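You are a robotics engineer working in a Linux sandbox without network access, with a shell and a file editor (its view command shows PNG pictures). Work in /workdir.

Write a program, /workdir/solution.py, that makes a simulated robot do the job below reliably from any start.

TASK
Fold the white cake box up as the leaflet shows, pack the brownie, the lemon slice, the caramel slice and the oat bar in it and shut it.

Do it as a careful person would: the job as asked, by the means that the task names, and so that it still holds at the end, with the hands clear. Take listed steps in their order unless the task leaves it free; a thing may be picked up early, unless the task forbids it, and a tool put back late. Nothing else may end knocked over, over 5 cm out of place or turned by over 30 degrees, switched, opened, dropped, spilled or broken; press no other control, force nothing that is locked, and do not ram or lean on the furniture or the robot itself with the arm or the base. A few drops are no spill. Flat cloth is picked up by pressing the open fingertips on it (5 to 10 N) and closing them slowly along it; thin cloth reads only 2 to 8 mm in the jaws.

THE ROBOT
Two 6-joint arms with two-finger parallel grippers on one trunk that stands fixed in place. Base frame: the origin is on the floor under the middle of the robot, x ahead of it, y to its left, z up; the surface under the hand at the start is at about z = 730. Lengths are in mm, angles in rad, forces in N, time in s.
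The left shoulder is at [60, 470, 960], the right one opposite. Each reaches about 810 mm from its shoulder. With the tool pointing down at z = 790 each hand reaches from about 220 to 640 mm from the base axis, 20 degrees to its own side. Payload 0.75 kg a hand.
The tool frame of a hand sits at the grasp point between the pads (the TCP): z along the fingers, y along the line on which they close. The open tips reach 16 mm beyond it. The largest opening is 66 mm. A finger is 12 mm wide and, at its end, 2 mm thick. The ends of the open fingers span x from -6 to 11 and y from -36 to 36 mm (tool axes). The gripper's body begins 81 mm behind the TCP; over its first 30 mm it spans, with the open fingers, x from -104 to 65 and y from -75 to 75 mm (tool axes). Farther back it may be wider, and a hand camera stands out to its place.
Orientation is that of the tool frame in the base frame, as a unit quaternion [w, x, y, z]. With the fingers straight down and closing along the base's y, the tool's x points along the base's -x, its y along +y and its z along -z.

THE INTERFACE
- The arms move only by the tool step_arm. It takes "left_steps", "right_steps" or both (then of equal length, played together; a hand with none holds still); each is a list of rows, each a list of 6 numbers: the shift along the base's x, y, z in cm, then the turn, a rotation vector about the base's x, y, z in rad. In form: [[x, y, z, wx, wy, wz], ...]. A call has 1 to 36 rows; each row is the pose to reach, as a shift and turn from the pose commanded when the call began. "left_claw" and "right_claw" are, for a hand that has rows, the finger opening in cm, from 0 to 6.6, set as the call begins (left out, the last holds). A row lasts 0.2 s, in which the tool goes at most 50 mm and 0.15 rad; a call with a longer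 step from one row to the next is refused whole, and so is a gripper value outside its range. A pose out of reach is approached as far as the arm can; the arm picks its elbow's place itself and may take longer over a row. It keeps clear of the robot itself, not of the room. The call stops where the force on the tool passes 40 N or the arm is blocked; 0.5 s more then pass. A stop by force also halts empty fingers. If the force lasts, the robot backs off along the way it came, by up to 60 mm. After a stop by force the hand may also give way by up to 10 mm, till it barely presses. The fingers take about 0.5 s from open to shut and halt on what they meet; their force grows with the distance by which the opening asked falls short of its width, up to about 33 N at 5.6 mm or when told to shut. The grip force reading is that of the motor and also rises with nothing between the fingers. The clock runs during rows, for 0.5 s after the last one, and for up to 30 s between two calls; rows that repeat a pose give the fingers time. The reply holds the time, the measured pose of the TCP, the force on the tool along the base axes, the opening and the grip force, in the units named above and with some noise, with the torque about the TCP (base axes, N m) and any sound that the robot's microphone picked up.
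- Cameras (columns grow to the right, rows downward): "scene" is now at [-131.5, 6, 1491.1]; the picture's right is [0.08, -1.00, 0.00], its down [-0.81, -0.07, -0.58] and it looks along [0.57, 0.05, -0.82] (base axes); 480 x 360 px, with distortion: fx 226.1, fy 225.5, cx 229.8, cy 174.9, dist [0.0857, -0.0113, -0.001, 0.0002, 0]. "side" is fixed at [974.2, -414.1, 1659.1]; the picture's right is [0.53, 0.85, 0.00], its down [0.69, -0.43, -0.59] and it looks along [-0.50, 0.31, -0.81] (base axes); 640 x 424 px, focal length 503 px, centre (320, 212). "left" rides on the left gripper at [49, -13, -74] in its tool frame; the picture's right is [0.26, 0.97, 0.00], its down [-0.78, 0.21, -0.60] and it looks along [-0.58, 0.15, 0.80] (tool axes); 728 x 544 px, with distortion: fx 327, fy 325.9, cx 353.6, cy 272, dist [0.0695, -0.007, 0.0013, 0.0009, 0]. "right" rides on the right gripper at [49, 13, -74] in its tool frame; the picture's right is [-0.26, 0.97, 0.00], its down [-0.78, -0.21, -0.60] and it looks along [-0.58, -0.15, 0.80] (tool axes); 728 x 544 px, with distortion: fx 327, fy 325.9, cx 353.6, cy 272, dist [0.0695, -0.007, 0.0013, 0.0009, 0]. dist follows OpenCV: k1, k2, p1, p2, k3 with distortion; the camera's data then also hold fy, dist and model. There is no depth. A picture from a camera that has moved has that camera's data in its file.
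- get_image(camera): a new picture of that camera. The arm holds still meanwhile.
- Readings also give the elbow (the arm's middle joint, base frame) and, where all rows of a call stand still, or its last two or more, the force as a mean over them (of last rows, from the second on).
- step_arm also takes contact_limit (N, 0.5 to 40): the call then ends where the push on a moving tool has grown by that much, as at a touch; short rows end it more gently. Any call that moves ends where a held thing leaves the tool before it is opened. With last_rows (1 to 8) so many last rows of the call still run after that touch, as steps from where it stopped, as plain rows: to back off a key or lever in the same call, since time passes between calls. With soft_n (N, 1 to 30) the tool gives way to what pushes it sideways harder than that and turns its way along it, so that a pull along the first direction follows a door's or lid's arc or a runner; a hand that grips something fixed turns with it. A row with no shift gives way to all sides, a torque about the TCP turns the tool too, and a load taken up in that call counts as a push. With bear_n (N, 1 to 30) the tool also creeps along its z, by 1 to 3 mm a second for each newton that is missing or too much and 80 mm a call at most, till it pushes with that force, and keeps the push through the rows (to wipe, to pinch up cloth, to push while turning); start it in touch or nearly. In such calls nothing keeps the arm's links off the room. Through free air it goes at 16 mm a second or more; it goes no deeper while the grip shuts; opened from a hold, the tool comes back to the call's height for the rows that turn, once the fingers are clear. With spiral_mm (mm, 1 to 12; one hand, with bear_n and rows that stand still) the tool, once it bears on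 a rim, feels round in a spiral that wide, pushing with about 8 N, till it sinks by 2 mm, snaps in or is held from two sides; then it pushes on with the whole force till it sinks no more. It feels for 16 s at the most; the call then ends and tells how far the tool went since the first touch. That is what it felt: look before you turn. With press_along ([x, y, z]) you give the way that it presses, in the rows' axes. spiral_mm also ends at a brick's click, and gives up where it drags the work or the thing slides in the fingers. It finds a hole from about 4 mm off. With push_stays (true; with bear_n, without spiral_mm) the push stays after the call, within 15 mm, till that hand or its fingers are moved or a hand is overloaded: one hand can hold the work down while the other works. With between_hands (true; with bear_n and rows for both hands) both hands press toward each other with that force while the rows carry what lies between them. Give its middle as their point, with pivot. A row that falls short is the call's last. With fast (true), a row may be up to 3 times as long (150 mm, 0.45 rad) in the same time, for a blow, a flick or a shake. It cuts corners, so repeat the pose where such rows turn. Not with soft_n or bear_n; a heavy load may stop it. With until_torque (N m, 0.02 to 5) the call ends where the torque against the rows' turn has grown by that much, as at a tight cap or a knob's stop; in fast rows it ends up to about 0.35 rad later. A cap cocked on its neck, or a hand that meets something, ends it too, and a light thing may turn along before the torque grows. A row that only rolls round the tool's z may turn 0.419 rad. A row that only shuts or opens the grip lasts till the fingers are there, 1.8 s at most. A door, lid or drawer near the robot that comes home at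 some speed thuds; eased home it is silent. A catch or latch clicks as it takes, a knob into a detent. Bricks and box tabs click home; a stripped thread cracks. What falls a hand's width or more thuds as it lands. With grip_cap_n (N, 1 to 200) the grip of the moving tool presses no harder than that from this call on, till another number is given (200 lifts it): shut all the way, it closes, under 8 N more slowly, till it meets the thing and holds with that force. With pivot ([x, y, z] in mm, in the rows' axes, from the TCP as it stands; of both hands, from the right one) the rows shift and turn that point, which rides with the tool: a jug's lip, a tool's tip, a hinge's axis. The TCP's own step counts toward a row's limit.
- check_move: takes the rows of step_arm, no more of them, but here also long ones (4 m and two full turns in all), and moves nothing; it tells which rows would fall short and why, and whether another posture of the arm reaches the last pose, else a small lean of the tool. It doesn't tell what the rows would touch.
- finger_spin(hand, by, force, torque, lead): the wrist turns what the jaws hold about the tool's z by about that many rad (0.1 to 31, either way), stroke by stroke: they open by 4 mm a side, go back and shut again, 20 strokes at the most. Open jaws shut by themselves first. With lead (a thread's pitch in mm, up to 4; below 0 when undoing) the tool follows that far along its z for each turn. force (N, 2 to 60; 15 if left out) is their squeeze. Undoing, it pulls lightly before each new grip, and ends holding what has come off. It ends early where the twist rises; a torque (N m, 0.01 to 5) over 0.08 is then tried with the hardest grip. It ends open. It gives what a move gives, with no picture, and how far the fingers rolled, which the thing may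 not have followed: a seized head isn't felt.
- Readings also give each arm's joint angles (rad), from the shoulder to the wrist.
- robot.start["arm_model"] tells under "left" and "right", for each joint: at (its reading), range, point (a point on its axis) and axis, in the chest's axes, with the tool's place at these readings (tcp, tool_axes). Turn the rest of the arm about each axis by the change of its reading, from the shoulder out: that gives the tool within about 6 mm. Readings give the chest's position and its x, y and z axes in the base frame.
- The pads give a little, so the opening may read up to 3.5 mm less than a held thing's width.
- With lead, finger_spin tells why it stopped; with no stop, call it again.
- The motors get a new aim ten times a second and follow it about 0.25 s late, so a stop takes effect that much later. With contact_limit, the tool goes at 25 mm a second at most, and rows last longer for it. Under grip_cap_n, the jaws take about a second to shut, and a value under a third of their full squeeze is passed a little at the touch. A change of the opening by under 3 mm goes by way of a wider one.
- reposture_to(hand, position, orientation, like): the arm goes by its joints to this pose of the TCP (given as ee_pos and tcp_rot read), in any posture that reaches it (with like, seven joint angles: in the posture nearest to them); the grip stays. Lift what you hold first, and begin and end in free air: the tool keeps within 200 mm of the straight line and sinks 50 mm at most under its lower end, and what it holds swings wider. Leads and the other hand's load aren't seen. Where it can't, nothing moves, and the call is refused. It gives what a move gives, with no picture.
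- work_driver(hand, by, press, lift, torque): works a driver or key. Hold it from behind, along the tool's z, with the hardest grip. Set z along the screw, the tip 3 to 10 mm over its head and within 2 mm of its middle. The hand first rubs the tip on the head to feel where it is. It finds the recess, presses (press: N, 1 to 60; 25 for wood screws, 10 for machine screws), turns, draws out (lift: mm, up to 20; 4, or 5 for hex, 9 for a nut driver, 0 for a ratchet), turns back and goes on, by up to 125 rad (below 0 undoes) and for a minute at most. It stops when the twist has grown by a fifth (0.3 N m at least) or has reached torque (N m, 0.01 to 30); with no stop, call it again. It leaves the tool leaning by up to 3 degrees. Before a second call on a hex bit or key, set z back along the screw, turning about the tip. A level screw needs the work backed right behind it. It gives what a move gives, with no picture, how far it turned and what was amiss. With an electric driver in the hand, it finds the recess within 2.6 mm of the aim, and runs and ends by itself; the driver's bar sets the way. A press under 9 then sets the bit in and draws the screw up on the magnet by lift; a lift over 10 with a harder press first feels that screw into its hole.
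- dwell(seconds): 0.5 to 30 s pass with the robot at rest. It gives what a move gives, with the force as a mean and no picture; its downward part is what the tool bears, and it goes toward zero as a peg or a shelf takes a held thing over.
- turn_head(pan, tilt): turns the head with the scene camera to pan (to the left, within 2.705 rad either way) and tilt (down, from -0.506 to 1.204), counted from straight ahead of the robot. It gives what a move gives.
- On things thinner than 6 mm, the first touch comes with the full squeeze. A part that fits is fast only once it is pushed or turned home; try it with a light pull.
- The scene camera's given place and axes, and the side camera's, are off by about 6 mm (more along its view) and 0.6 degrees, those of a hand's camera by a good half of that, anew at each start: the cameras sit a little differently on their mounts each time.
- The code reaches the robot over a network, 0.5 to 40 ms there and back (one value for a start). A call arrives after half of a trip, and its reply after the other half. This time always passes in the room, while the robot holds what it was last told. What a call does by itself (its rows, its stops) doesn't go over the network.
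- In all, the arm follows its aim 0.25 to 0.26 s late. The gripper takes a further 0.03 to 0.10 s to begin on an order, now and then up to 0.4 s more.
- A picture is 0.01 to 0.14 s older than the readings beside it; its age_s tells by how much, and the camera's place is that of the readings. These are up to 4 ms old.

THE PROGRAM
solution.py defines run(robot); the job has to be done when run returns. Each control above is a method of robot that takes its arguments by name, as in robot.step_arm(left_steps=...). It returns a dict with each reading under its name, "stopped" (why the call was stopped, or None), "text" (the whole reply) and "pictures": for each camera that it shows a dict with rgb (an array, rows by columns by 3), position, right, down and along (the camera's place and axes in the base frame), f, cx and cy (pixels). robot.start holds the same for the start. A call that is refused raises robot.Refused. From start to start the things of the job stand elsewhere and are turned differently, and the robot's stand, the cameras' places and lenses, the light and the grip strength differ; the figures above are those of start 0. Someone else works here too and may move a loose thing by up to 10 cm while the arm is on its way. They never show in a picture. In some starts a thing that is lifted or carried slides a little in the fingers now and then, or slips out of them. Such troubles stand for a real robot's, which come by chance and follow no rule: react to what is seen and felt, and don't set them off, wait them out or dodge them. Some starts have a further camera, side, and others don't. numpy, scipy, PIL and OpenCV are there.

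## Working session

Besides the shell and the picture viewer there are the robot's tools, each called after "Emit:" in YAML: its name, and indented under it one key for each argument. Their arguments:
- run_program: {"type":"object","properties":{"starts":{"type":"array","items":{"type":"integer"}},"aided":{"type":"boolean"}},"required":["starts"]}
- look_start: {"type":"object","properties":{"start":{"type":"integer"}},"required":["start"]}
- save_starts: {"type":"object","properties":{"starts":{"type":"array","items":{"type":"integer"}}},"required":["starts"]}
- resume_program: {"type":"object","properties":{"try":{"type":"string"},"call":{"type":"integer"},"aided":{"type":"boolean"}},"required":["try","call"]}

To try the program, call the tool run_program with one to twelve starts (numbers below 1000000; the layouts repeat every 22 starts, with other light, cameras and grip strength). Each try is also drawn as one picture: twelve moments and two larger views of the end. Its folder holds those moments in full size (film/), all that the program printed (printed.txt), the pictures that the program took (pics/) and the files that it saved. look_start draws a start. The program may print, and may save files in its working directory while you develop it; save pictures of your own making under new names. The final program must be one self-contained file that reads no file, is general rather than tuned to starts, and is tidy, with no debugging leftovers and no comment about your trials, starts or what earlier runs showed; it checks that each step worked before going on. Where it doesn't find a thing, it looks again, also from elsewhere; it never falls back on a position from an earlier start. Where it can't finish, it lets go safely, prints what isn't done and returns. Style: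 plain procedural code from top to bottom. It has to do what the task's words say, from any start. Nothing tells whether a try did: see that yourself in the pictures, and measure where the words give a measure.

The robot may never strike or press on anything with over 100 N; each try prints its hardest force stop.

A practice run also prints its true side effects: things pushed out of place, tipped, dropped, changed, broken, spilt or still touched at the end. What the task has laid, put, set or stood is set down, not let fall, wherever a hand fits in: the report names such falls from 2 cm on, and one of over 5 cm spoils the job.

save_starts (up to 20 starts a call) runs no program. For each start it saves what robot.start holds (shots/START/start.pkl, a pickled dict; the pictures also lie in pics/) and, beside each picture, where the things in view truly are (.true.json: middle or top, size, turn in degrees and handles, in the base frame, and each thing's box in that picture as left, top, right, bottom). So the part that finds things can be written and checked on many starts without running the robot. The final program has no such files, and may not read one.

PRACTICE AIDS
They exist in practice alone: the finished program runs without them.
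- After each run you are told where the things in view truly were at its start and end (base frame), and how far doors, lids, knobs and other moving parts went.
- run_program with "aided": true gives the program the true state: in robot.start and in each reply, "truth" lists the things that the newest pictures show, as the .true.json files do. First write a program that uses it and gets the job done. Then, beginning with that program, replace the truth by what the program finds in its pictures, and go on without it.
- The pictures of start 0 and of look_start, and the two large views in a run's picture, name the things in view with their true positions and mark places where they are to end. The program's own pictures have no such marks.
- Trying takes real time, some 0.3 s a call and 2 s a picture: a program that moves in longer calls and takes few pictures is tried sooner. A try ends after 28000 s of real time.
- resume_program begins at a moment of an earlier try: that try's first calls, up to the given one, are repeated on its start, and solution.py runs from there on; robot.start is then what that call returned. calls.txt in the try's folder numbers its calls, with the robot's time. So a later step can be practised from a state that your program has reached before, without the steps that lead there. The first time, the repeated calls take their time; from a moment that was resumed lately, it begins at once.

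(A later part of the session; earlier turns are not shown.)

View /workdir/pics/sides.png

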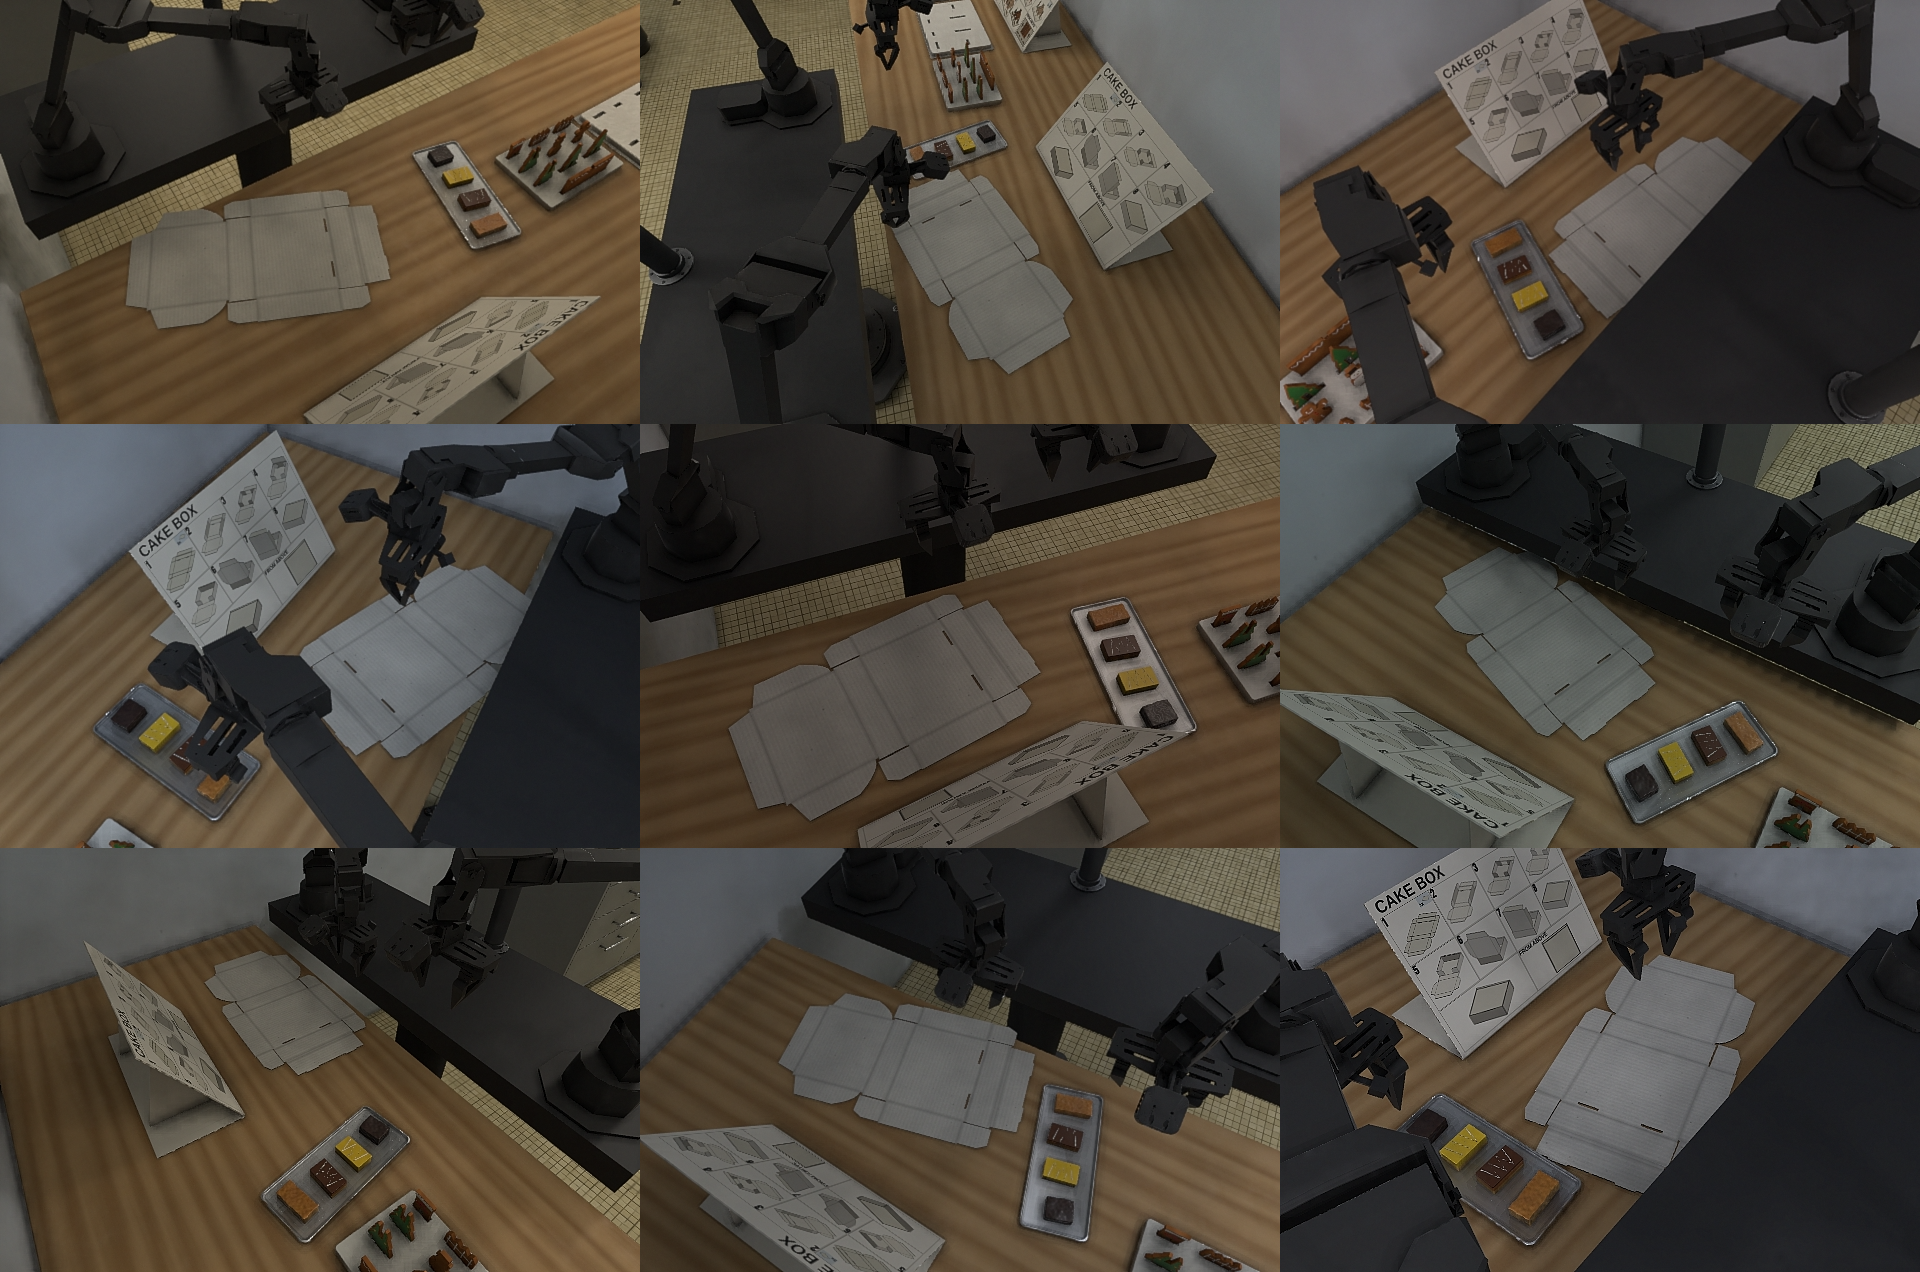

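```bash
cd /workdir && cat > solution.py <<'EOF'
import numpy as np, json, pickle
from scipy.spatial.transform import Rotation as Rot
def quat(q): return Rot.from_quat([q[1],q[2],q[3],q[0]])
DOWN=Rot.from_matrix(np.diag([-1.,1,-1]))
def run(robot):
    s=robot.start
    cmd={h:[np.array(s[h+'_ee_pos'],float),quat(s[h+'_tcp_rot'])] for h in('left','right')}
    print([a for a in dir(robot) if not a.startswith('_')])
    def go(h,p,R,**k):
        p=np.array(p,float); d=p-cmd[h][0]; w=(R*cmd[h][1].inv()).as_rotvec()
        n=int(max(np.linalg.norm(d)/40,np.linalg.norm(w)/0.12))+1
        rows=[list(d/10*(i+1)/n)+list(w*(i+1)/n) for i in range(n)]
        r=robot.step_arm(**{h+'_steps':rows+rows[-1:]},**k)
        cmd[h]=[p,R]
        print(r['text'],list(r.get('pictures',{})))
        print('err',np.array(r[h+'_ee_pos'])-p,np.degrees((quat(r[h+'_tcp_rot'])*R.inv()).as_rotvec()))
        return r
    go('left',[350,350,1050],DOWN)
    go('right',[560,-110,1000],Rot.from_euler('y',-25,degrees=True)*DOWN)
    r=robot.get_image(camera='right'); print(r['text'])
    go('right',[650,-40,1000],Rot.from_euler('y',-35,degrees=True)*DOWN)
    r=robot.get_image(camera='right')
    go('right',[650,-160,1000],Rot.from_euler('y',-35,degrees=True)*DOWN)
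    r=robot.get_image(camera='right')
    go('right',[640,-40,930],Rot.from_euler('y',-35,degrees=True)*DOWN)
    r=robot.get_image(camera='right')
    go('right',[640,-160,930],Rot.from_euler('y',-35,degrees=True)*DOWN)
    r=robot.get_image(camera='right')
    T={}
    for p in ([400,-100,950],[330,-330,950],[420,-330,900]):
        go('right',p,Rot.from_euler('y',15,degrees=True)*DOWN)
        r=robot.get_image(camera='right')
        for t in r['truth']: T[t['name']]=t
    for t in T.values(): print(t)
EOF
```

```text
(no output)
```

Emit:
run_program:
  starts: [0]
  aided: true

```text
start 0: the program ran to its end; ended at 15 s after 17 calls; force stops 0; side effects: none; picture: runs/003_start0/film.png
truly, at the start (base frame, mm): white cake box middle [459.0, -157.0, 731.0], turned 156.0 degrees; brownie middle [427.0, 280.0, 746.0], turned -99.0 degrees; white cake box inside top [458.0, -159.0, 733.0], turned 156.0 degrees; lemon slice middle [499.0, 271.0, 744.0], turned -104.0 degrees; caramel slice middle [569.0, 258.0, 745.0], turned -106.0 degrees; oat bar middle [638.0, 237.0, 745.0], turned -100.0 degrees; white cake box right side middle [343.0, -105.0, 731.0], turned to 0.0 degrees (shut 90.0, open 0.0); white cake box right front ear middle [389.0, -3.0, 731.0], turned to -0.0 degrees (shut 90.0, open 0.0); white cake box right back ear middle [297.0, -207.0, 731.0], turned to 0.0 degrees (shut 90.0, open 0.0); white cake box front wall middle [505.0, -55.0, 731.0], turned to -0.0 degrees (shut 90.0, open 0.0); white cake box wall top middle [517.0, -28.0, 731.0], turned to -0.0 degrees (shut 90.0, open 0.0); white cake box inner wall middle [528.0, -3.0, 731.0], turned to -0.0 degrees (shut 90.0, open 0.0); white cake box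 back wall middle [413.0, -260.0, 731.0], turned to -0.0 degrees (shut 90.0, open 0.0); white cake box right lid wing middle [261.0, -313.0, 731.0], turned to 0.0 degrees (shut 90.0, open 0.0); white cake box left side middle [575.0, -209.0, 731.0], turned to 0.0 degrees (shut 90.0, open 0.0); small steel tray middle [533.0, 261.0, 735.0], turned -102.0 degrees
truly, at the end (base frame, mm): white cake box middle [459.0, -157.0, 731.0], turned 156.0 degrees; brownie middle [427.0, 280.0, 746.0], turned -99.0 degrees; white cake box inside top [458.0, -159.0, 733.0], turned 156.0 degrees; lemon slice middle [499.0, 271.0, 744.0], turned -104.0 degrees; caramel slice middle [569.0, 258.0, 745.0], turned -106.0 degrees; oat bar middle [638.0, 237.0, 745.0], turned -100.0 degrees; white cake box lid middle [369.0, -357.0, 731.0], turned to 0.0 degrees (shut 90.0, open 0.0); white cake box lid flap middle [327.0, -451.0, 731.0], turned to 0.0 degrees (shut 90.0, open 0.0); white cake box right lid wing middle [261.0, -313.0, 731.0], turned to 0.0 degrees (shut 90.0, open 0.0); white cake box left lid wing middle [474.0, -408.0, 731.0], turned to 0.0 degrees (shut 90.0, open 0.0); white cake box back wall middle [413.0, -260.0, 731.0], turned to -0.0 degrees (shut 90.0, open 0.0); white cake box right back ear middle [297.0, -207.0, 731.0], turned to 0.0 degrees (shut 90.0, open 0.0); white cake box left back ear middle [529.0, -311.0, 731.0], turned to 0.0 degrees (shut 90.0, open 0.0); white cake box right side middle [343.0, -105.0, 731.0], turned to 0.0 degrees (shut 90.0, open 0.0); chimney biscuit middle [518.0, 428.0, 766.0], turned -90.0 degrees; white cake box left side middle [575.0, -209.0, 731.0], turned to 0.0 degrees (shut 90.0, open 0.0)
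truly, parts that move: white cake box right side turns from 90 (shut) to 0 (open) degrees: 0 at the start, 0 to 0 on the way, 0 at the end; white cake box right front ear turns from 90 (shut) to 0 (open) degrees: -0 at the start, -0 to -0 on the way, -0 at the end; white cake box right back ear turns from 90 (shut) to 0 (open) degrees: 0 at the start, 0 to 0 on the way, 0 at the end; white cake box front wall turns from 90 (shut) to 0 (open) degrees: -0 at the start, -0 to -0 on the way, -0 at the end; white cake box wall top turns from 90 (shut) to 0 (open) degrees: -0 at the start, -0 to -0 on the way, -0 at the end; white cake box inner wall turns from 90 (shut) to 0 (open) degrees: -0 at the start, -0 to -0 on the way, -0 at the end; white cake box back wall turns from 90 (shut) to 0 (open) degrees: -0 at the start, -0 to -0 on the way, -0 at the end; white cake box right lid wing turns from 90 (shut) to 0 (open) degrees: 0 at the start, 0 to 0 on the way, 0 at the end
3.0, -105.0, 731.0], 'moves': 'turns', 'axis': [0.41, 0.91, 0.0], 'pivot': [366.0, -116.0, 731.0], 'now': 0.0, 'shut_open': [90.0, 0.0]}
{'name': 'white cake box back wall', 'centre': [413.0, -260.0, 731.0], 'moves': 'turns', 'axis': [-0.91, 0.41, 0.0], 'pivot': [423.0, -236.0, 731.0], 'now': -0.0, 'shut_open': [90.0, 0.0]}
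{'name': 'white cake box right lid wing', 'centre': [261.0, -313.0, 731.0], 'handles': [[243.0, -317.0, 731.0]], 'moves': 'turns', 'axis': [0.41, 0.91, 0.0], 'pivot': [281.0, -318.0, 731.0], 'now': 0.0, 'shut_open': [90.0, 0.0]}
{'name': 'white cake box right front ear', 'centre': [389.0, -3.0, 731.0], 'handles': [[402.0, 16.0, 731.0]], 'moves': 'turns', 'axis': [0.91, -0.41, 0.0], 'pivot': [376.0, -29.0, 731.0], 'now': -0.0, 'shut_open': [90.0, 0.0]}
{'name': 'white cake box lid', 'centre': [369.0, -357.0, 731.0], 'moves': 'turns', 'axis': [-0.91, 0.41, 0.0], 'pivot': [403.0, -283.0, 731.0], 'now': 0.0, 'shut_open': [90.0, 0.0]}
{'name': 'white cake box front wall', 'centre': [505.0, -55.0, 731.0], 'moves': 'turns', 'axis': [0.91, -0.41, 0.0], 'pivot': [494.0, -78.0, 731.0], 'now': -0.0, 'shut_open': [90.0, 0.0]}
{'name': 'white cake box wall top', 'centre': [517.0, -28.0, 731.0], 'moves': 'turns', 'axis': [0.91, -0.41, 0.0], 'pivot': [515.0, -32.0, 731.0], 'now': -0.0, 'shut_open': [90.0, 0.0]}
{'name': 'white cake box left back ear', 'centre': [529.0, -311.0, 731.0], 'handles': [[511.0, -327.0, 731.0]], 'moves': 'turns', 'axis': [-0.91, 0.41, 0.0], 'pivot': [541.0, -285.0, 731.0], 'now': 0.0, 'shut_open': [90.0, 0.0]}
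{'name': 'white cake box left side', 'centre': [575.0, -209.0, 731.0], 'moves': 'turns', 'axis': [-0.41, -0.91, 0.0], 'pivot': [552.0, -199.0, 731.0], 'now': 0.0, 'shut_open': [90.0, 0.0]}
{'name': 'white cake box lid flap', 'centre': [327.0, -451.0, 731.0], 'handles': [[322.0, -464.0, 731.0]], 'moves': 'turns', 'axis': [-0.91, 0.41, 0.0], 'pivot': [336.0, -432.0, 731.0], 'now': 0.0, 'shut_open': [90.0, 0.0]}
{'name': 'white cake box left lid wing', 'centre': [474.0, -408.0, 731.0], 'handles': [[483.0, -425.0, 731.0]], 'moves': 'turns', 'axis': [-0.41, -0.91, 0.0], 'pivot': [458.0, -397.0, 731.0], 'now': 0.0, 'shut_open': [90.0, 0.0]}
{'name': 'chimney biscuit', 'centre': [518.0, 428.0, 766.0], 'size': [42.0, 8.0, 60.0], 'yaw': -90.0, 'tilt': 0, 'foot_top_z': [736.0, 796.0]}
{'name': 'forked tree biscuit', 'centre': [566.0, 428.0, 776.0], 'size': [56.0, 8.0, 79.0], 'yaw': -90.0, 'tilt': 0, 'foot_top_z': [737.0, 816.0]}
```

```bash
cd /workdir && ls -R runs/003_start0; head -90 runs/003_start0/printed.txt; grep ^err runs/003_start0/printed.txt; cat runs/003_start0/calls.txt | cut -c1-200
```

```text
runs/003_start0:
calls.txt
film
film.png
pics
printed.txt
solution.py

runs/003_start0/film:
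00_0s.png
01_0s.png
02_6s.png
03_6s.png
04_6s.png
05_6s.png
06_12s.png
07_12s.png
08_12s.png
09_12s.png
10_15s.png
11_15s.png

runs/003_start0/pics:
000_left.json
000_left.png
000_right.json
000_right.png
000_scene.json
000_scene.png
000_side.json
000_side.png
003_right.json
003_right.png
005_right.json
005_right.png
008_right.json
008_right.png
010_right.json
010_right.png
012_right.json
012_right.png
015_right.json
015_right.png
017_right.json
017_right.png
019_right.json
019_right.png
['Refused', 'start']
time_s: 1.6
left_ee_pos: [351.9, 347.4, 1049.5]
left_tcp_rot: [-0.002, -0.001, 1.0, -0.003]
left_wrist_force: [5.0, -3.0, 2.5]
left_torque: [0.09, 0.08, 0.1]
left_width: 66.1
left_grip_force: 0.0
left_joint angles: [0.393, -0.14, 0.0, 1.763, 0.007, 1.518, 0.393]
left_elbow: [75.2, 461.8, 1265.0]
right_ee_pos: [346.1, -63.1, 973.4]
right_tcp_rot: [-0.007, -0.003, 1.0, -0.01]
right_wrist_force: [1.1, 1.1, 1.0]
right_torque: [0.04, 0.02, 0.0]
right_width: 66.0
right_grip_force: 0.1
right_joint angles: [0.958, 0.529, 0.0, 1.093, 0.0, 1.545, 0.953]
right_elbow: [176.1, -304.5, 1189.2]
left joints allow a turn about the tool's z of: [3.316, -2.618]
chest position: [0.2, -0.2, 960.0]
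chest axes: [[1.0, 0.0, 0.0], [0.0, 1.0, 0.0], [0.0, 0.0, 1.0]]
head pan, tilt: [0.08, 0.956] []
err [ 1.9 -2.6 -0.5] [-0.34377307  0.22918205  0.11459102]
time_s: 3.5
left_ee_pos: [351.7, 347.6, 1049.2]
left_tcp_rot: [-0.002, -0.001, 1.0, -0.003]
left_wrist_force: [6.4, -3.0, 2.1]
left_torque: [0.07, 0.1, 0.12]
left_width: 66.1
left_grip_force: 0.1
left_joint angles: [0.393, -0.14, 0.0, 1.765, 0.009, 1.518, 0.393]
left_elbow: [75.2, 461.8, 1265.0]
right_ee_pos: [558.8, -109.4, 1002.2]
right_tcp_rot: [0.211, -0.001, 0.977, 0.003]
right_wrist_force: [-11.7, -9.6, -3.7]
right_torque: [-0.03, 0.11, -0.04]
right_width: 66.0
right_grip_force: 0.0
right_joint angles: [0.712, 0.791, 0.0, 0.593, -0.272, 1.429, 0.703]
right_elbow: [252.8, -304.5, 1130.6]
right joints allow a turn about the tool's z of: [2.269, -3.665]
chest position: [0.2, -0.2, 960.0]
chest axes: [[1.0, 0.0, 0.0], [0.0, 1.0, 0.0], [0.0, 0.0, 1.0]]
head pan, tilt: [0.08, 0.956] []
err [-1.2  0.6  2.2] [0.31097195 0.62631748 0.18637059]
taken
time_s: 4.4
left_ee_pos: [351.6, 347.7, 1049.1]
left_tcp_rot: [-0.002, -0.001, 1.0, -0.003]
left_wrist_force: [5.5, -2.9, 1.8]
left_torque: [0.05, 0.05, 0.08]
left_width: 66.1
left_grip_force: 0.0
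left_joint angles: [0.391, -0.14, 0.0, 1.765, 0.009, 1.518, 0.393]
left_elbow: [75.2, 461.8, 1265.0]
right_ee_pos: [573.9, -100.8, 1002.1]
right_tcp_rot: [0.224, 0.0, 0.975, 0.002]
right_wrist_force: [-3.3, -3.6, -0.7]
right_torque: [0.13, -0.01, 0.01]
right_width: 66.0
right_grip_force: 0.0
right_joint angles: [0.712, 0.974, 0.0, 0.248, -0.286, 1.566, 0.661]
right_elbow: [272.6, -286.6, 1078.7]
right hand out of reach, approached as far as the arm can: row 1 (row 1: the arm is stretched; short by 21.0 mm and 0.035 rad)
right joints allow a turn about the tool's z of: [2.269, -3.665]
chest position: [0.2, -0.2, 960.0]
chest axes: [[1.0, 0.0, 0.0], [0.0, 1.0, 0.0], [0.0, 0.0, 1.0]]
head pan, tilt: [0.08, 0.956] []
err [-76.1 -60.8   2.1] [0.21871899 9.12236658 0.06896183]
time_s: 6.1
left_ee_pos: [351.5, 347.7, 1049.0]
left_tcp_rot: [-0.002, -0.001, 1.0, -0.003]
left_wrist_force: [5.3, -2.5, 1.8]
left_torque: [0.05, 0.08, 0.13]
left_width: 66.1
left_grip_force: 0.0
left_joint angles: [0.391, -0.14, 0.0, 1.766, 0.009, 1.518, 0.393]
left_elbow: [75.2, 461.8, 1265.0]
right_ee_pos: [575.5, -219.4, 989.1]
right_tcp_rot: [0.218, -0.003, 0.976, 0.001]
right_wrist_force: [10.8, 6.3, 0.7]
right_torque: [-0.09, 0.05, -0.07]
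right_width: 66.0
right_grip_force: 0.1
right_joint angles: [0.525, 0.511, 0.0, 1.134, -0.237, 1.119, 0.585]
right_elbow: [232.4, -368.6, 1192.0]
right joints allow a turn about the tool's z of: [2.443, -3.491]
chest position: [0.2, -0.2, 960.0]
chest axes: [[1.0, 0.0, 0.0], [0.0, 1.0, 0.0], [0.0, 0.0, 1.0]]
head pan, tilt: [0.08, 0.956] []
err [ 1.9 -2.6 -0.5] [-0.34377307  0.22918205  0.11459102]
err [-1.2  0.6  2.2] [0.31097195 0.62631748 0.18637059]
err [-76.1 -60.8   2.1] [0.21871899 9.12236658 0.06896183]
err [-74.5 -59.4 -10.9] [5.91979791e-03 9.81806602e+00 3.62746411e-01]
err [-79.5 -62.9  -4.3] [-0.06306035  9.23396099  0.58141912]
err [-76.1 -60.6  -8. ] [-0.06898056  9.70628006  0.21877839]
err [-75.3 -62.1   0.1] [-0.08987872  8.78902033 -0.68269664]
err [-76.6 -58.1   7. ] [ 0.70614885  8.54100986 -0.78705154]
err [-82.6 -58.6   7.4] [ 0.60768234  8.90111328 -0.65866754]
1 1.6 s step_arm
2 3.5 s step_arm
3 3.5 s get_image
4 4.4 s step_arm
5 4.4 s get_image
6 6.1 s step_arm
7 6.1 s get_image
8 7.6 s step_arm
9 7.7 s get_image
10 9.2 s step_arm
11 9.2 s get_image
12 11.6 s step_arm
13 11.6 s get_image
14 13.7 s step_arm
15 13.8 s get_image
16 15.1 s step_arm
17 15.1 s get_image
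```

View /workdir/runs/003_start0/film.png

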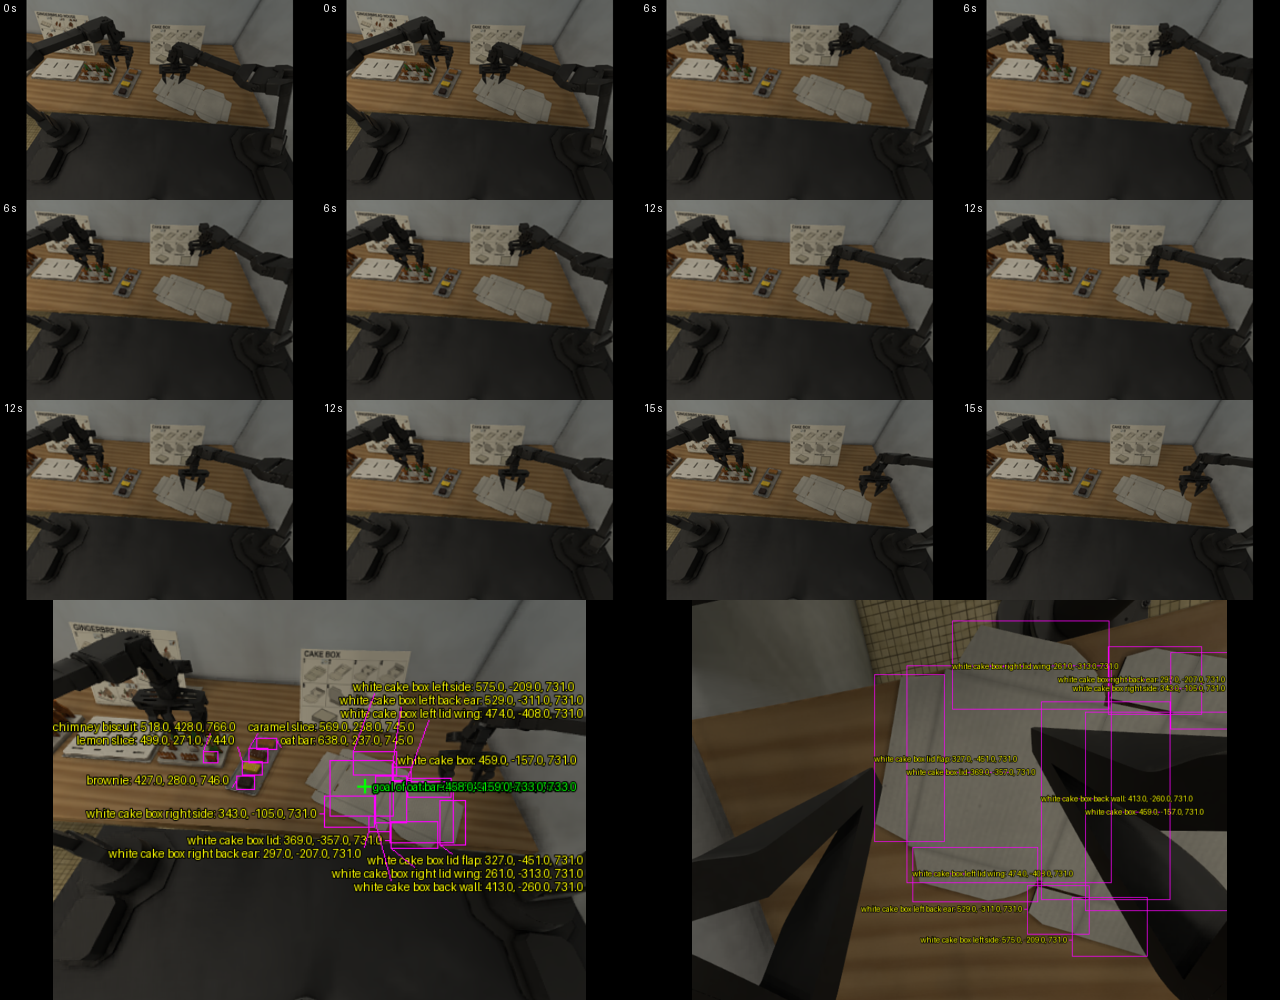

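```bash
cd /workdir && python3 -c "
from PIL import Image, ImageOps
import numpy as np
d='runs/003_start0/pics/'
ims=[np.array(ImageOps.autocontrast(Image.open(d+f'{i:03d}_right.png').rotate(180))) for i in (3,5,10,12)]
Image.fromarray(np.vstack([np.hstack(ims[:2]),np.hstack(ims[2:])])).save('pics/leaf.png')
"

```

```text
(no output)
```

View /workdir/pics/leaf.png

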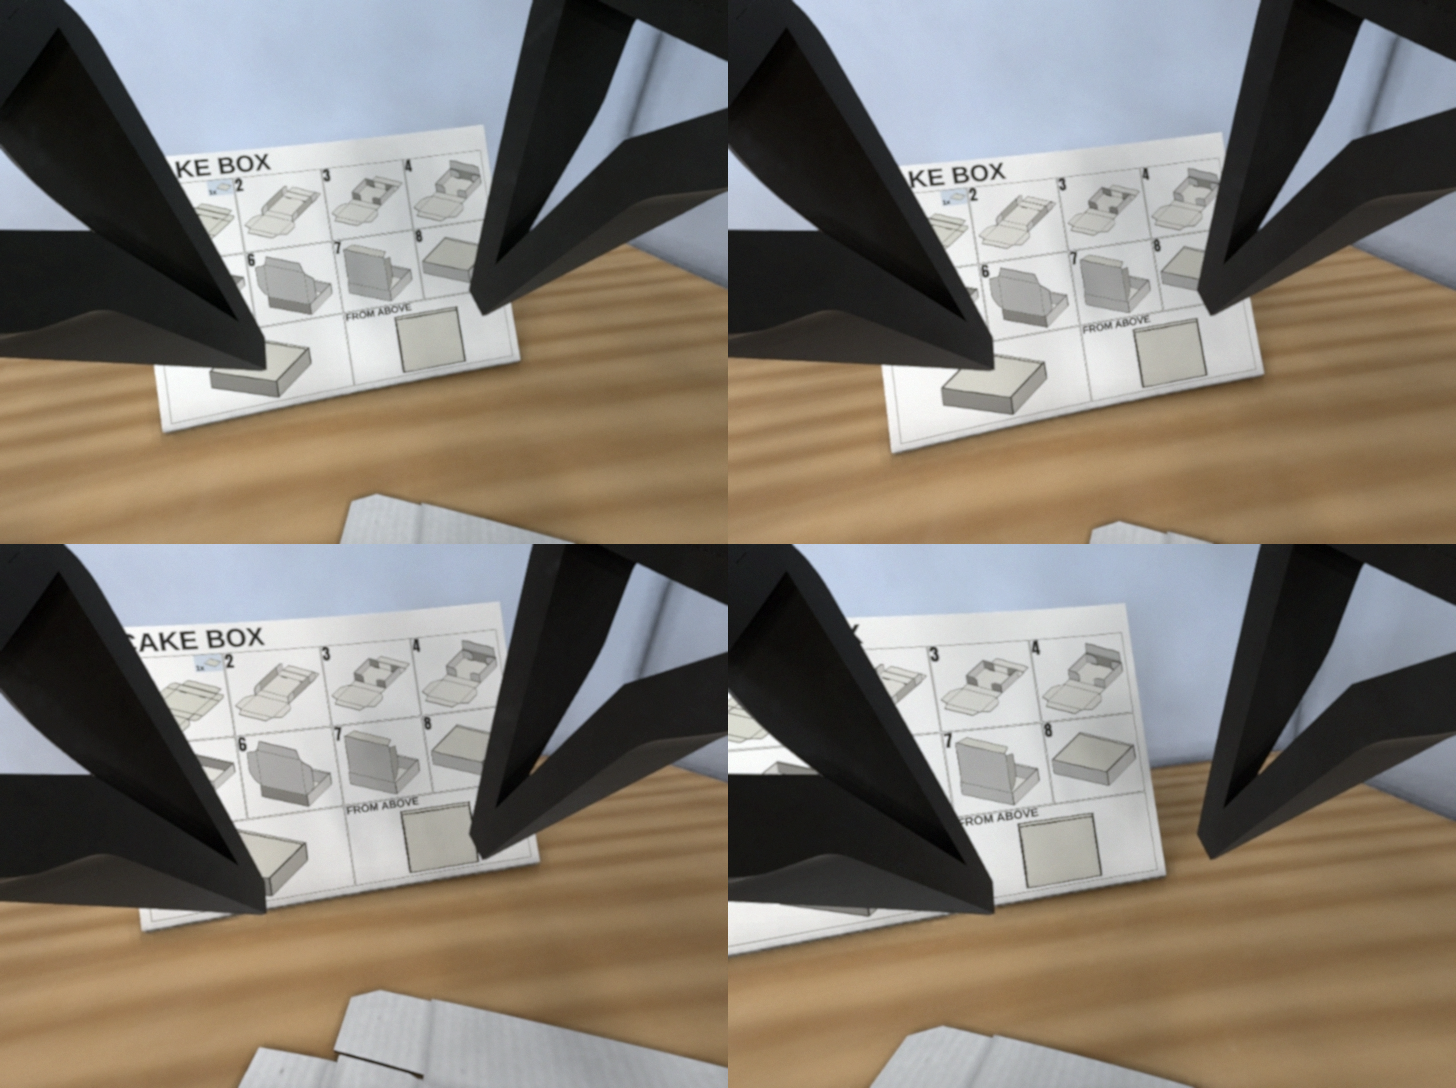

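```bash
cd /workdir && cat > solution.py <<'EOF'
import numpy as np, json, pickle
from scipy.spatial.transform import Rotation as Rot
def quat(q): return Rot.from_quat([q[1],q[2],q[3],q[0]])
DOWN=Rot.from_matrix(np.diag([-1.,1,-1]))
def run(robot):
    s=robot.start
    cmd={h:[np.array(s[h+'_ee_pos'],float),quat(s[h+'_tcp_rot'])] for h in('left','right')}
    def go(h,p,R,**k):
        p=np.array(p,float); d=p-cmd[h][0]; w=(R*cmd[h][1].inv()).as_rotvec()
        n=int(max(np.linalg.norm(d)/40,np.linalg.norm(w)/0.12))+1
        rows=[list(d/10*(i+1)/n)+list(w*(i+1)/n) for i in range(n)]
        print(robot.check_move(**{h+'_steps':rows}))
        r=robot.step_arm(**{h+'_steps':rows+rows[-1:]},**k)
        cmd[h]=[p,R]
        if 'reach' in r['text']: print(r['text']); cmd[h]=[np.array(r[h+'_ee_pos'],float),quat(r[h+'_tcp_rot'])]
        print('err',np.array(r[h+'_ee_pos'])-p,np.degrees((quat(r[h+'_tcp_rot'])*R.inv()).as_rotvec()))
        return r
    go('left',[350,350,1050],DOWN)
    for p in ([540,-30,920],[540,-170,920],[530,-170,860],[530,-30,860]):
        go('right',p,Rot.from_euler('y',-25,degrees=True)*DOWN)
        r=robot.get_image(camera='right')
    T={}
    for p in ([330,-10,900],[330,-130,900],[300,-300,900],[300,30,820]):
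        go('right',p,Rot.from_euler('y',20,degrees=True)*DOWN)
        r=robot.get_image(camera='right')
        for t in r['truth']: T[t['name']]=t
    go('right',[300,30,820],Rot.from_euler('y',20,degrees=True)*DOWN,right_claw=0)
    r=robot.get_image(camera='right')
    go('right',[400,30,900],DOWN)
    go('left',[400,170,920],Rot.from_euler('x',-30,degrees=True)*Rot.from_euler('z',-90,degrees=True)*DOWN)
    r=robot.get_image(camera='left')
    go('right',[400,30,900],Rot.from_euler('z',-90,degrees=True)*DOWN)
    r=robot.get_image(camera='left')
    go('right',[400,30,900],Rot.from_euler('z',-90,degrees=True)*DOWN,right_claw=6.6)
    r=robot.get_image(camera='left')
    for t in T.values(): print(t)
EOF
```

```text
(no output)
```

Emit:
run_program:
  starts: [2]
  aided: true

```text
start 2: the program ran to its end; ended at 24 s after 40 calls; force stops 0; side effects: none; picture: runs/004_start2/film.png
truly, at the start (base frame, mm): white cake box middle [279.0, -75.0, 731.0], turned 172.0 degrees; brownie middle [284.0, 217.0, 746.0], turned -106.0 degrees; white cake box inside top [279.0, -76.0, 733.0], turned 172.0 degrees; lemon slice middle [354.0, 201.0, 744.0], turned -111.0 degrees; caramel slice middle [423.0, 180.0, 745.0], turned -113.0 degrees; oat bar middle [489.0, 151.0, 745.0], turned -107.0 degrees; white cake box left side middle [405.0, -91.0, 731.0], turned to 0.0 degrees (shut 90.0, open 0.0); white cake box front wall middle [294.0, 37.0, 731.0], turned to -0.0 degrees (shut 90.0, open 0.0); white cake box left front ear middle [420.0, 20.0, 731.0], turned to -0.0 degrees (shut 90.0, open 0.0); white cake box wall top middle [297.0, 65.0, 731.0], turned to -0.0 degrees (shut 90.0, open 0.0); white cake box back wall middle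 [264.0, -186.0, 731.0], turned to -0.0 degrees (shut 90.0, open 0.0); white cake box left back ear middle [390.0, -202.0, 731.0], turned to 0.0 degrees (shut 90.0, open 0.0); white cake box inner wall middle [301.0, 93.0, 731.0], turned to -0.0 degrees (shut 90.0, open 0.0); chimney biscuit middle [418.0, 428.0, 766.0], turned -90.0 degrees; forked tree biscuit middle [466.0, 428.0, 776.0], turned -90.0 degrees; white cake box lid middle [250.0, -292.0, 731.0], turned to 0.0 degrees (shut 90.0, open 0.0)
truly, at the end (base frame, mm): white cake box middle [279.0, -75.0, 731.0], turned 172.0 degrees; brownie middle [284.0, 217.0, 746.0], turned -106.0 degrees; white cake box inside top [279.0, -76.0, 733.0], turned 172.0 degrees; lemon slice middle [354.0, 201.0, 744.0], turned -111.0 degrees; caramel slice middle [423.0, 180.0, 745.0], turned -113.0 degrees; oat bar middle [489.0, 151.0, 745.0], turned -107.0 degrees; white cake box left front ear middle [420.0, 20.0, 731.0], turned to -0.0 degrees (shut 90.0, open 0.0); white cake box front wall middle [294.0, 37.0, 731.0], turned to -0.0 degrees (shut 90.0, open 0.0); white cake box wall top middle [297.0, 65.0, 731.0], turned to -0.0 degrees (shut 90.0, open 0.0); white cake box inner wall middle [301.0, 93.0, 731.0], turned to -0.0 degrees (shut 90.0, open 0.0); small steel tray middle [387.0, 187.0, 735.0], turned -109.0 degrees; white cake box left side middle [405.0, -91.0, 731.0], turned to 0.0 degrees (shut 90.0, open 0.0); white cake box right front ear middle [168.0, 53.0, 731.0], turned to -0.0 degrees (shut 90.0, open 0.0); white cake box right side middle [153.0, -58.0, 731.0], turned to 0.0 degrees (shut 90.0, open 0.0); white cake box left back ear middle [390.0, -202.0, 731.0], turned to 0.0 degrees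 (shut 90.0, open 0.0); white cake box back wall middle [264.0, -186.0, 731.0], turned to -0.0 degrees (shut 90.0, open 0.0)
truly, parts that move: white cake box left side turns from 90 (shut) to 0 (open) degrees: 0 at the start, 0 to 0 on the way, 0 at the end; white cake box front wall turns from 90 (shut) to 0 (open) degrees: -0 at the start, -0 to -0 on the way, -0 at the end; white cake box left front ear turns from 90 (shut) to 0 (open) degrees: -0 at the start, -0 to -0 on the way, -0 at the end; white cake box wall top turns from 90 (shut) to 0 (open) degrees: -0 at the start, -0 to -0 on the way, -0 at the end; white cake box back wall turns from 90 (shut) to 0 (open) degrees: -0 at the start, -0 to -0 on the way, -0 at the end; white cake box left back ear turns from 90 (shut) to 0 (open) degrees: 0 at the start, 0 to 0 on the way, 0 at the end; white cake box inner wall turns from 90 (shut) to 0 (open) degrees: -0 at the start, -0 to -0 on the way, -0 at the end; white cake box lid turns from 90 (shut) to 0 (open) degrees: 0 at the start, 0 to 0 on the way, 0 at the end
now': -0.0, 'shut_open': [90.0, 0.0]}
{'name': 'white cake box left side', 'centre': [405.0, -91.0, 731.0], 'moves': 'turns', 'axis': [-0.13, -0.99, 0.0], 'pivot': [380.0, -88.0, 731.0], 'now': 0.0, 'shut_open': [90.0, 0.0]}
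{'name': 'white cake box right side', 'centre': [153.0, -58.0, 731.0], 'moves': 'turns', 'axis': [0.13, 0.99, 0.0], 'pivot': [178.0, -61.0, 731.0], 'now': 0.0, 'shut_open': [90.0, 0.0]}
{'name': 'white cake box back wall', 'centre': [264.0, -186.0, 731.0], 'moves': 'turns', 'axis': [-0.99, 0.13, 0.0], 'pivot': [268.0, -161.0, 731.0], 'now': -0.0, 'shut_open': [90.0, 0.0]}
{'name': 'small steel tray', 'centre': [387.0, 187.0, 735.0], 'size': [125.0, 300.0, 10.0], 'yaw': -109.0, 'tilt': 0, 'foot_top_z': [730.0, 740.0]}
{'name': 'white cake box left back ear', 'centre': [390.0, -202.0, 731.0], 'handles': [[377.0, -223.0, 731.0]], 'moves': 'turns', 'axis': [-0.99, 0.13, 0.0], 'pivot': [395.0, -174.0, 731.0], 'now': 0.0, 'shut_open': [90.0, 0.0]}
{'name': 'chimney biscuit', 'centre': [418.0, 428.0, 766.0], 'size': [42.0, 8.0, 60.0], 'yaw': -90.0, 'tilt': 0, 'foot_top_z': [736.0, 796.0]}
{'name': 'white cake box lid', 'centre': [250.0, -292.0, 731.0], 'moves': 'turns', 'axis': [-0.99, 0.13, 0.0], 'pivot': [261.0, -211.0, 731.0], 'now': 0.0, 'shut_open': [90.0, 0.0]}
{'name': 'white cake box right back ear', 'centre': [138.0, -169.0, 731.0], 'handles': [[140.0, -191.0, 731.0]], 'moves': 'turns', 'axis': [-0.99, 0.13, 0.0], 'pivot': [141.0, -140.0, 731.0], 'now': 0.0, 'shut_open': [90.0, 0.0]}
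{'name': 'white cake box left lid wing', 'centre': [365.0, -311.0, 731.0], 'handles': [[379.0, -324.0, 731.0]], 'moves': 'turns', 'axis': [-0.13, -0.99, 0.0], 'pivot': [346.0, -305.0, 731.0], 'now': 0.0, 'shut_open': [90.0, 0.0]}
{'name': 'white cake box lid flap', 'centre': [237.0, -394.0, 731.0], 'handles': [[235.0, -407.0, 731.0]], 'moves': 'turns', 'axis': [-0.99, 0.13, 0.0], 'pivot': [239.0, -373.0, 731.0], 'now': 0.0, 'shut_open': [90.0, 0.0]}
{'name': 'forked tree biscuit', 'centre': [514.0, 428.0, 776.0], 'size': [56.0, 8.0, 79.0], 'yaw': -90.0, 'tilt': 0, 'foot_top_z': [737.0, 816.0]}
{'name': 'fence biscuit', 'centre': [418.0, 513.0, 760.0], 'size': [60.0, 8.0, 46.0], 'yaw': -90.0, 'tilt': 0, 'foot_top_z': [737.0, 783.0]}
{'name': 'white cake box right front ear', 'centre': [168.0, 53.0, 731.0], 'handles': [[175.0, 75.0, 731.0]], 'moves': 'turns', 'axis': [0.99, -0.13, 0.0], 'pivot': [163.0, 25.0, 731.0], 'now': -0.0, 'shut_open': [90.0, 0.0]}
```

```bash
cd /workdir && grep -v "^{'name" runs/004_start2/printed.txt | cut -c1-300; ls runs/004_start2/pics/*.png; python3 -c "
from PIL import Image, ImageOps
import numpy as np,glob
f=sorted(glob.glob('runs/004_start2/pics/*.png'))[4:]
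ims=[np.array(ImageOps.autocontrast(Image.open(x).rotate(180))) for x in f]
for k in range(3):
  Image.fromarray(np.vstack([np.hstack(ims[4*k:4*k+2]),np.hstack(ims[4*k+2:4*k+4])])).save(f'pics/leaf{k}.png')
"

```

```text
{'stopped': None, 'text': 'every row is in reach', 'every row is in reach': '', 'truth': [{'name': 'white cake box', 'centre': [279.0, -75.0, 731.0], 'size': [203.0, 173.0, 3.0], 'yaw': 172.0, 'tilt': 0, 'foot_top_z': [730.0, 733.0]}, {'name': 'brownie', 'centre': [284.0, 217.0, 746.0], 'size': [52.
err [ 2.5  1.3 -1.2] [ 0.          0.11459148 -0.11459148]
{'stopped': None, 'text': 'every row is in reach', 'every row is in reach': '', 'truth': [{'name': 'white cake box', 'centre': [279.0, -75.0, 731.0], 'size': [203.0, 173.0, 3.0], 'yaw': 172.0, 'tilt': 0, 'foot_top_z': [730.0, 733.0]}, {'name': 'brownie', 'centre': [284.0, 217.0, 746.0], 'size': [52.
err [ -4.6   0.7 -13.4] [-0.34780609  0.98657384  0.50983771]
{'stopped': None, 'text': 'every row is in reach', 'every row is in reach': '', 'truth': [{'name': 'white cake box', 'centre': [279.0, -75.0, 731.0], 'size': [203.0, 173.0, 3.0], 'yaw': 172.0, 'tilt': 0, 'foot_top_z': [730.0, 733.0]}, {'name': 'brownie', 'centre': [284.0, 217.0, 746.0], 'size': [52.
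err [-4.1 -0.5 -1.6] [0.5970656  0.04185577 0.48461763]
{'stopped': None, 'text': 'every row is in reach', 'every row is in reach': '', 'truth': [{'name': 'white cake box', 'centre': [279.0, -75.0, 731.0], 'size': [203.0, 173.0, 3.0], 'yaw': 172.0, 'tilt': 0, 'foot_top_z': [730.0, 733.0]}, {'name': 'brownie', 'centre': [284.0, 217.0, 746.0], 'size': [52.
err [ 1.8 -1.7  5.1] [ 0.75810949 -0.2937021   0.28540929]
{'stopped': None, 'text': 'every row is in reach', 'every row is in reach': '', 'truth': [{'name': 'white cake box', 'centre': [279.0, -75.0, 731.0], 'size': [203.0, 173.0, 3.0], 'yaw': 172.0, 'tilt': 0, 'foot_top_z': [730.0, 733.0]}, {'name': 'brownie', 'centre': [284.0, 217.0, 746.0], 'size': [52.
err [-1.8 -1.5 -2.9] [-0.03695137  0.04185588  0.6963127 ]
{'stopped': None, 'text': 'every row is in reach', 'every row is in reach': '', 'truth': [{'name': 'white cake box', 'centre': [279.0, -75.0, 731.0], 'size': [203.0, 173.0, 3.0], 'yaw': 172.0, 'tilt': 0, 'foot_top_z': [730.0, 733.0]}, {'name': 'brownie', 'centre': [284.0, 217.0, 746.0], 'size': [52.
err [  2.3  -1.2 -10.4] [-0.71671211  0.03586847 -0.10628158]
{'stopped': None, 'text': 'every row is in reach', 'every row is in reach': '', 'truth': [{'name': 'white cake box', 'centre': [279.0, -75.0, 731.0], 'size': [203.0, 173.0, 3.0], 'yaw': 172.0, 'tilt': 0, 'foot_top_z': [730.0, 733.0]}, {'name': 'brownie', 'centre': [284.0, 217.0, 746.0], 'size': [52.
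err [-0.8  1.3 -3.6] [-0.43805465  0.50719029 -0.5045685 ]
{'stopped': None, 'text': 'every row is in reach', 'every row is in reach': '', 'truth': [{'name': 'white cake box', 'centre': [279.0, -75.0, 731.0], 'size': [203.0, 173.0, 3.0], 'yaw': 172.0, 'tilt': 0, 'foot_top_z': [730.0, 733.0]}, {'name': 'brownie', 'centre': [284.0, 217.0, 746.0], 'size': [52.
err [-0.7  2.4  4.9] [ 0.39178559  0.39440785 -0.41823056]
{'stopped': None, 'text': 'every row is in reach', 'every row is in reach': '', 'truth': [{'name': 'white cake box', 'centre': [279.0, -75.0, 731.0], 'size': [203.0, 173.0, 3.0], 'yaw': 172.0, 'tilt': 0, 'foot_top_z': [730.0, 733.0]}, {'name': 'brownie', 'centre': [284.0, 217.0, 746.0], 'size': [52.
err [-0.1 -4.   0.3] [-0.26552331 -0.18984109 -0.18592143]
{'stopped': None, 'text': 'every row is in reach', 'every row is in reach': '', 'truth': [{'name': 'white cake box', 'centre': [279.0, -75.0, 731.0], 'size': [203.0, 173.0, 3.0], 'yaw': 172.0, 'tilt': 0, 'foot_top_z': [730.0, 733.0]}, {'name': 'brownie', 'centre': [284.0, 217.0, 746.0], 'size': [52.
err [ 0.  -3.9  0. ] [-0.43800639 -0.07696593 -0.50451291]
{'stopped': None, 'text': 'right hand would fall short: row 3, 4 (row 3: the arm is stretched; short by 17.0 mm and 0.035 rad; no clear posture reaches the last pose from here; it does with the tool turned by [0.524, 0.0, 0.0] rad about the base axes)', 'right hand would fall short': 'row 3, 4 (row 
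time_s: 17.7
left_ee_pos: [351.2, 351.2, 1048.5]
left_tcp_rot: [-0.001, 0.001, 1.0, 0.0]
left_wrist_force: [3.0, -0.9, -0.3]
left_torque: [0.03, 0.01, -0.06]
left_width: 65.8
left_grip_force: 0.0
left_joint angles: [0.387, -0.145, 0.0, 1.775, 0.002, 1.515, 0.384]
left_elbow: [74.7, 465.3, 1264.9]
right_ee_pos: [359.0, 27.4, 865.9]
right_tcp_rot: [-0.071, 0.0, 0.997, -0.004]
right_wrist_force: [-4.0, -5.5, 1.2]
right_torque: [0.02, 0.02, 0.03]
right_width: 0.1
right_grip_force: 20.2
right_joint angles: [0.99, 1.169, 0.0, 0.264, 0.119, 1.792, 1.011]
right_elbow: [222.8, -220.5, 1022.5]
right hand out of reach, approached as far as the arm can: row 3 (row 3: the arm is stretched; short by 18.0 mm and 0.052 rad)
right joints allow a turn about the tool's z of: [1.92, -4.014]
chest position: [-0.2, -0.0, 960.0]
chest axes: [[1.0, 0.0, 0.0], [0.0, 1.0, 0.0], [0.0, 0.0, 1.0]]
head pan, tilt: [0.353, 1.094]
err [-41.   -2.6 -34.1] [-0.4589682   8.14668547  0.        ]
{'stopped': None, 'text': 'every row is in reach', 'every row is in reach': '', 'truth': [{'name': 'white cake box', 'centre': [279.0, -75.0, 731.0], 'size': [203.0, 173.0, 3.0], 'yaw': 172.0, 'tilt': 0, 'foot_top_z': [730.0, 733.0]}, {'name': 'brownie', 'centre': [284.0, 217.0, 746.0], 'size': [52.
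err [-2.4  5.1 -3. ] [-0.23321108  1.38292383  0.46782671]
{'stopped': None, 'text': 'right hand would fall short: row 6, 7, 8, 9, 10, 11, 12, 13, 14 (row 6: the arm is stretched; short by 4.0 mm and 0.052 rad; no clear posture reaches the last pose from here; it does with the tool turned by [0.524, 0.0, 0.017] rad about the base axes)', 'right hand would f
time_s: 22.9
left_ee_pos: [397.8, 174.8, 917.2]
left_tcp_rot: [0.177, 0.678, 0.687, -0.191]
left_wrist_force: [-5.1, 2.4, 1.2]
left_torque: [0.03, -0.05, 0.09]
left_width: 65.8
left_grip_force: 0.0
left_joint angles: [0.518, 0.246, 0.0, 1.836, 0.607, 0.892, -1.388]
left_elbow: [173.6, 405.8, 1235.0]
right_ee_pos: [372.1, 28.7, 870.0]
right_tcp_rot: [-0.036, 0.298, 0.954, -0.009]
right_wrist_force: [4.2, 6.6, -2.1]
right_torque: [0.04, 0.04, 0.1]
right_width: 0.1
right_grip_force: 21.2
right_joint angles: [0.99, 1.157, 0.0, 0.269, 0.066, 1.752, 1.606]
right_elbow: [223.4, -221.3, 1025.6]
right hand out of reach, approached as far as the arm can: row 6 (row 6: the arm is stretched; short by 4.0 mm and 0.052 rad)
right joints allow a turn about the tool's z of: [1.396, -4.538]
chest position: [-0.2, -0.0, 960.0]
chest axes: [[1.0, 0.0, 0.0], [0.0, 1.0, 0.0], [0.0, 0.0, 1.0]]
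head pan, tilt: [0.353, 1.094]
err [-27.9  -1.3 -30. ] [ 2.27522015  3.79203358 55.27942291]
{'stopped': None, 'text': 'right hand would fall short: row 2, 3, 4, 5, 6, 7, 8, 9 (row 2: the arm is stretched; short by 3.0 mm and 0.052 rad; no clear posture reaches the last pose from here; it does with the tool turned by [0.524, 0.0, 0.017] rad about the base axes)', 'right hand would fall shor
time_s: 23.9
left_ee_pos: [397.9, 174.7, 917.3]
left_tcp_rot: [0.177, 0.678, 0.687, -0.191]
left_wrist_force: [-5.3, 3.4, -0.1]
left_torque: [0.03, -0.07, 0.1]
left_width: 65.8
left_grip_force: 0.0
left_joint angles: [0.518, 0.246, 0.0, 1.834, 0.607, 0.892, -1.388]
left_elbow: [173.6, 405.8, 1235.0]
right_ee_pos: [375.3, 27.2, 875.9]
right_tcp_rot: [-0.027, 0.376, 0.926, -0.009]
right_wrist_force: [3.0, 3.1, -2.1]
right_torque: [0.0, 0.09, 0.11]
right_width: 65.5
right_grip_force: 0.1
right_joint angles: [0.99, 1.152, 0.0, 0.26, 0.052, 1.759, 1.77]
right_elbow: [224.2, -220.8, 1025.5]
right hand out of reach, approached as far as the arm can: row 2 (row 2: the arm is stretched; short by 3.0 mm and 0.052 rad)
right joints allow a turn about the tool's z of: [1.222, -4.712]
chest position: [-0.2, -0.0, 960.0]
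chest axes: [[1.0, 0.0, 0.0], [0.0, 1.0, 0.0], [0.0, 0.0, 1.0]]
head pan, tilt: [0.353, 1.094]
err [-24.7  -2.8 -24.1] [ 1.49852869  2.99705738 45.7883766 ]
runs/004_start2/pics/000_left.png
runs/004_start2/pics/000_right.png
runs/004_start2/pics/000_scene.png
runs/004_start2/pics/000_side.png
runs/004_start2/pics/005_right.png
runs/004_start2/pics/008_right.png
runs/004_start2/pics/012_right.png
runs/004_start2/pics/015_right.png
runs/004_start2/pics/018_right.png
runs/004_start2/pics/022_right.png
runs/004_start2/pics/025_right.png
runs/004_start2/pics/028_right.png
runs/004_start2/pics/032_right.png
runs/004_start2/pics/037_left.png
runs/004_start2/pics/041_left.png
runs/004_start2/pics/044_left.png
```

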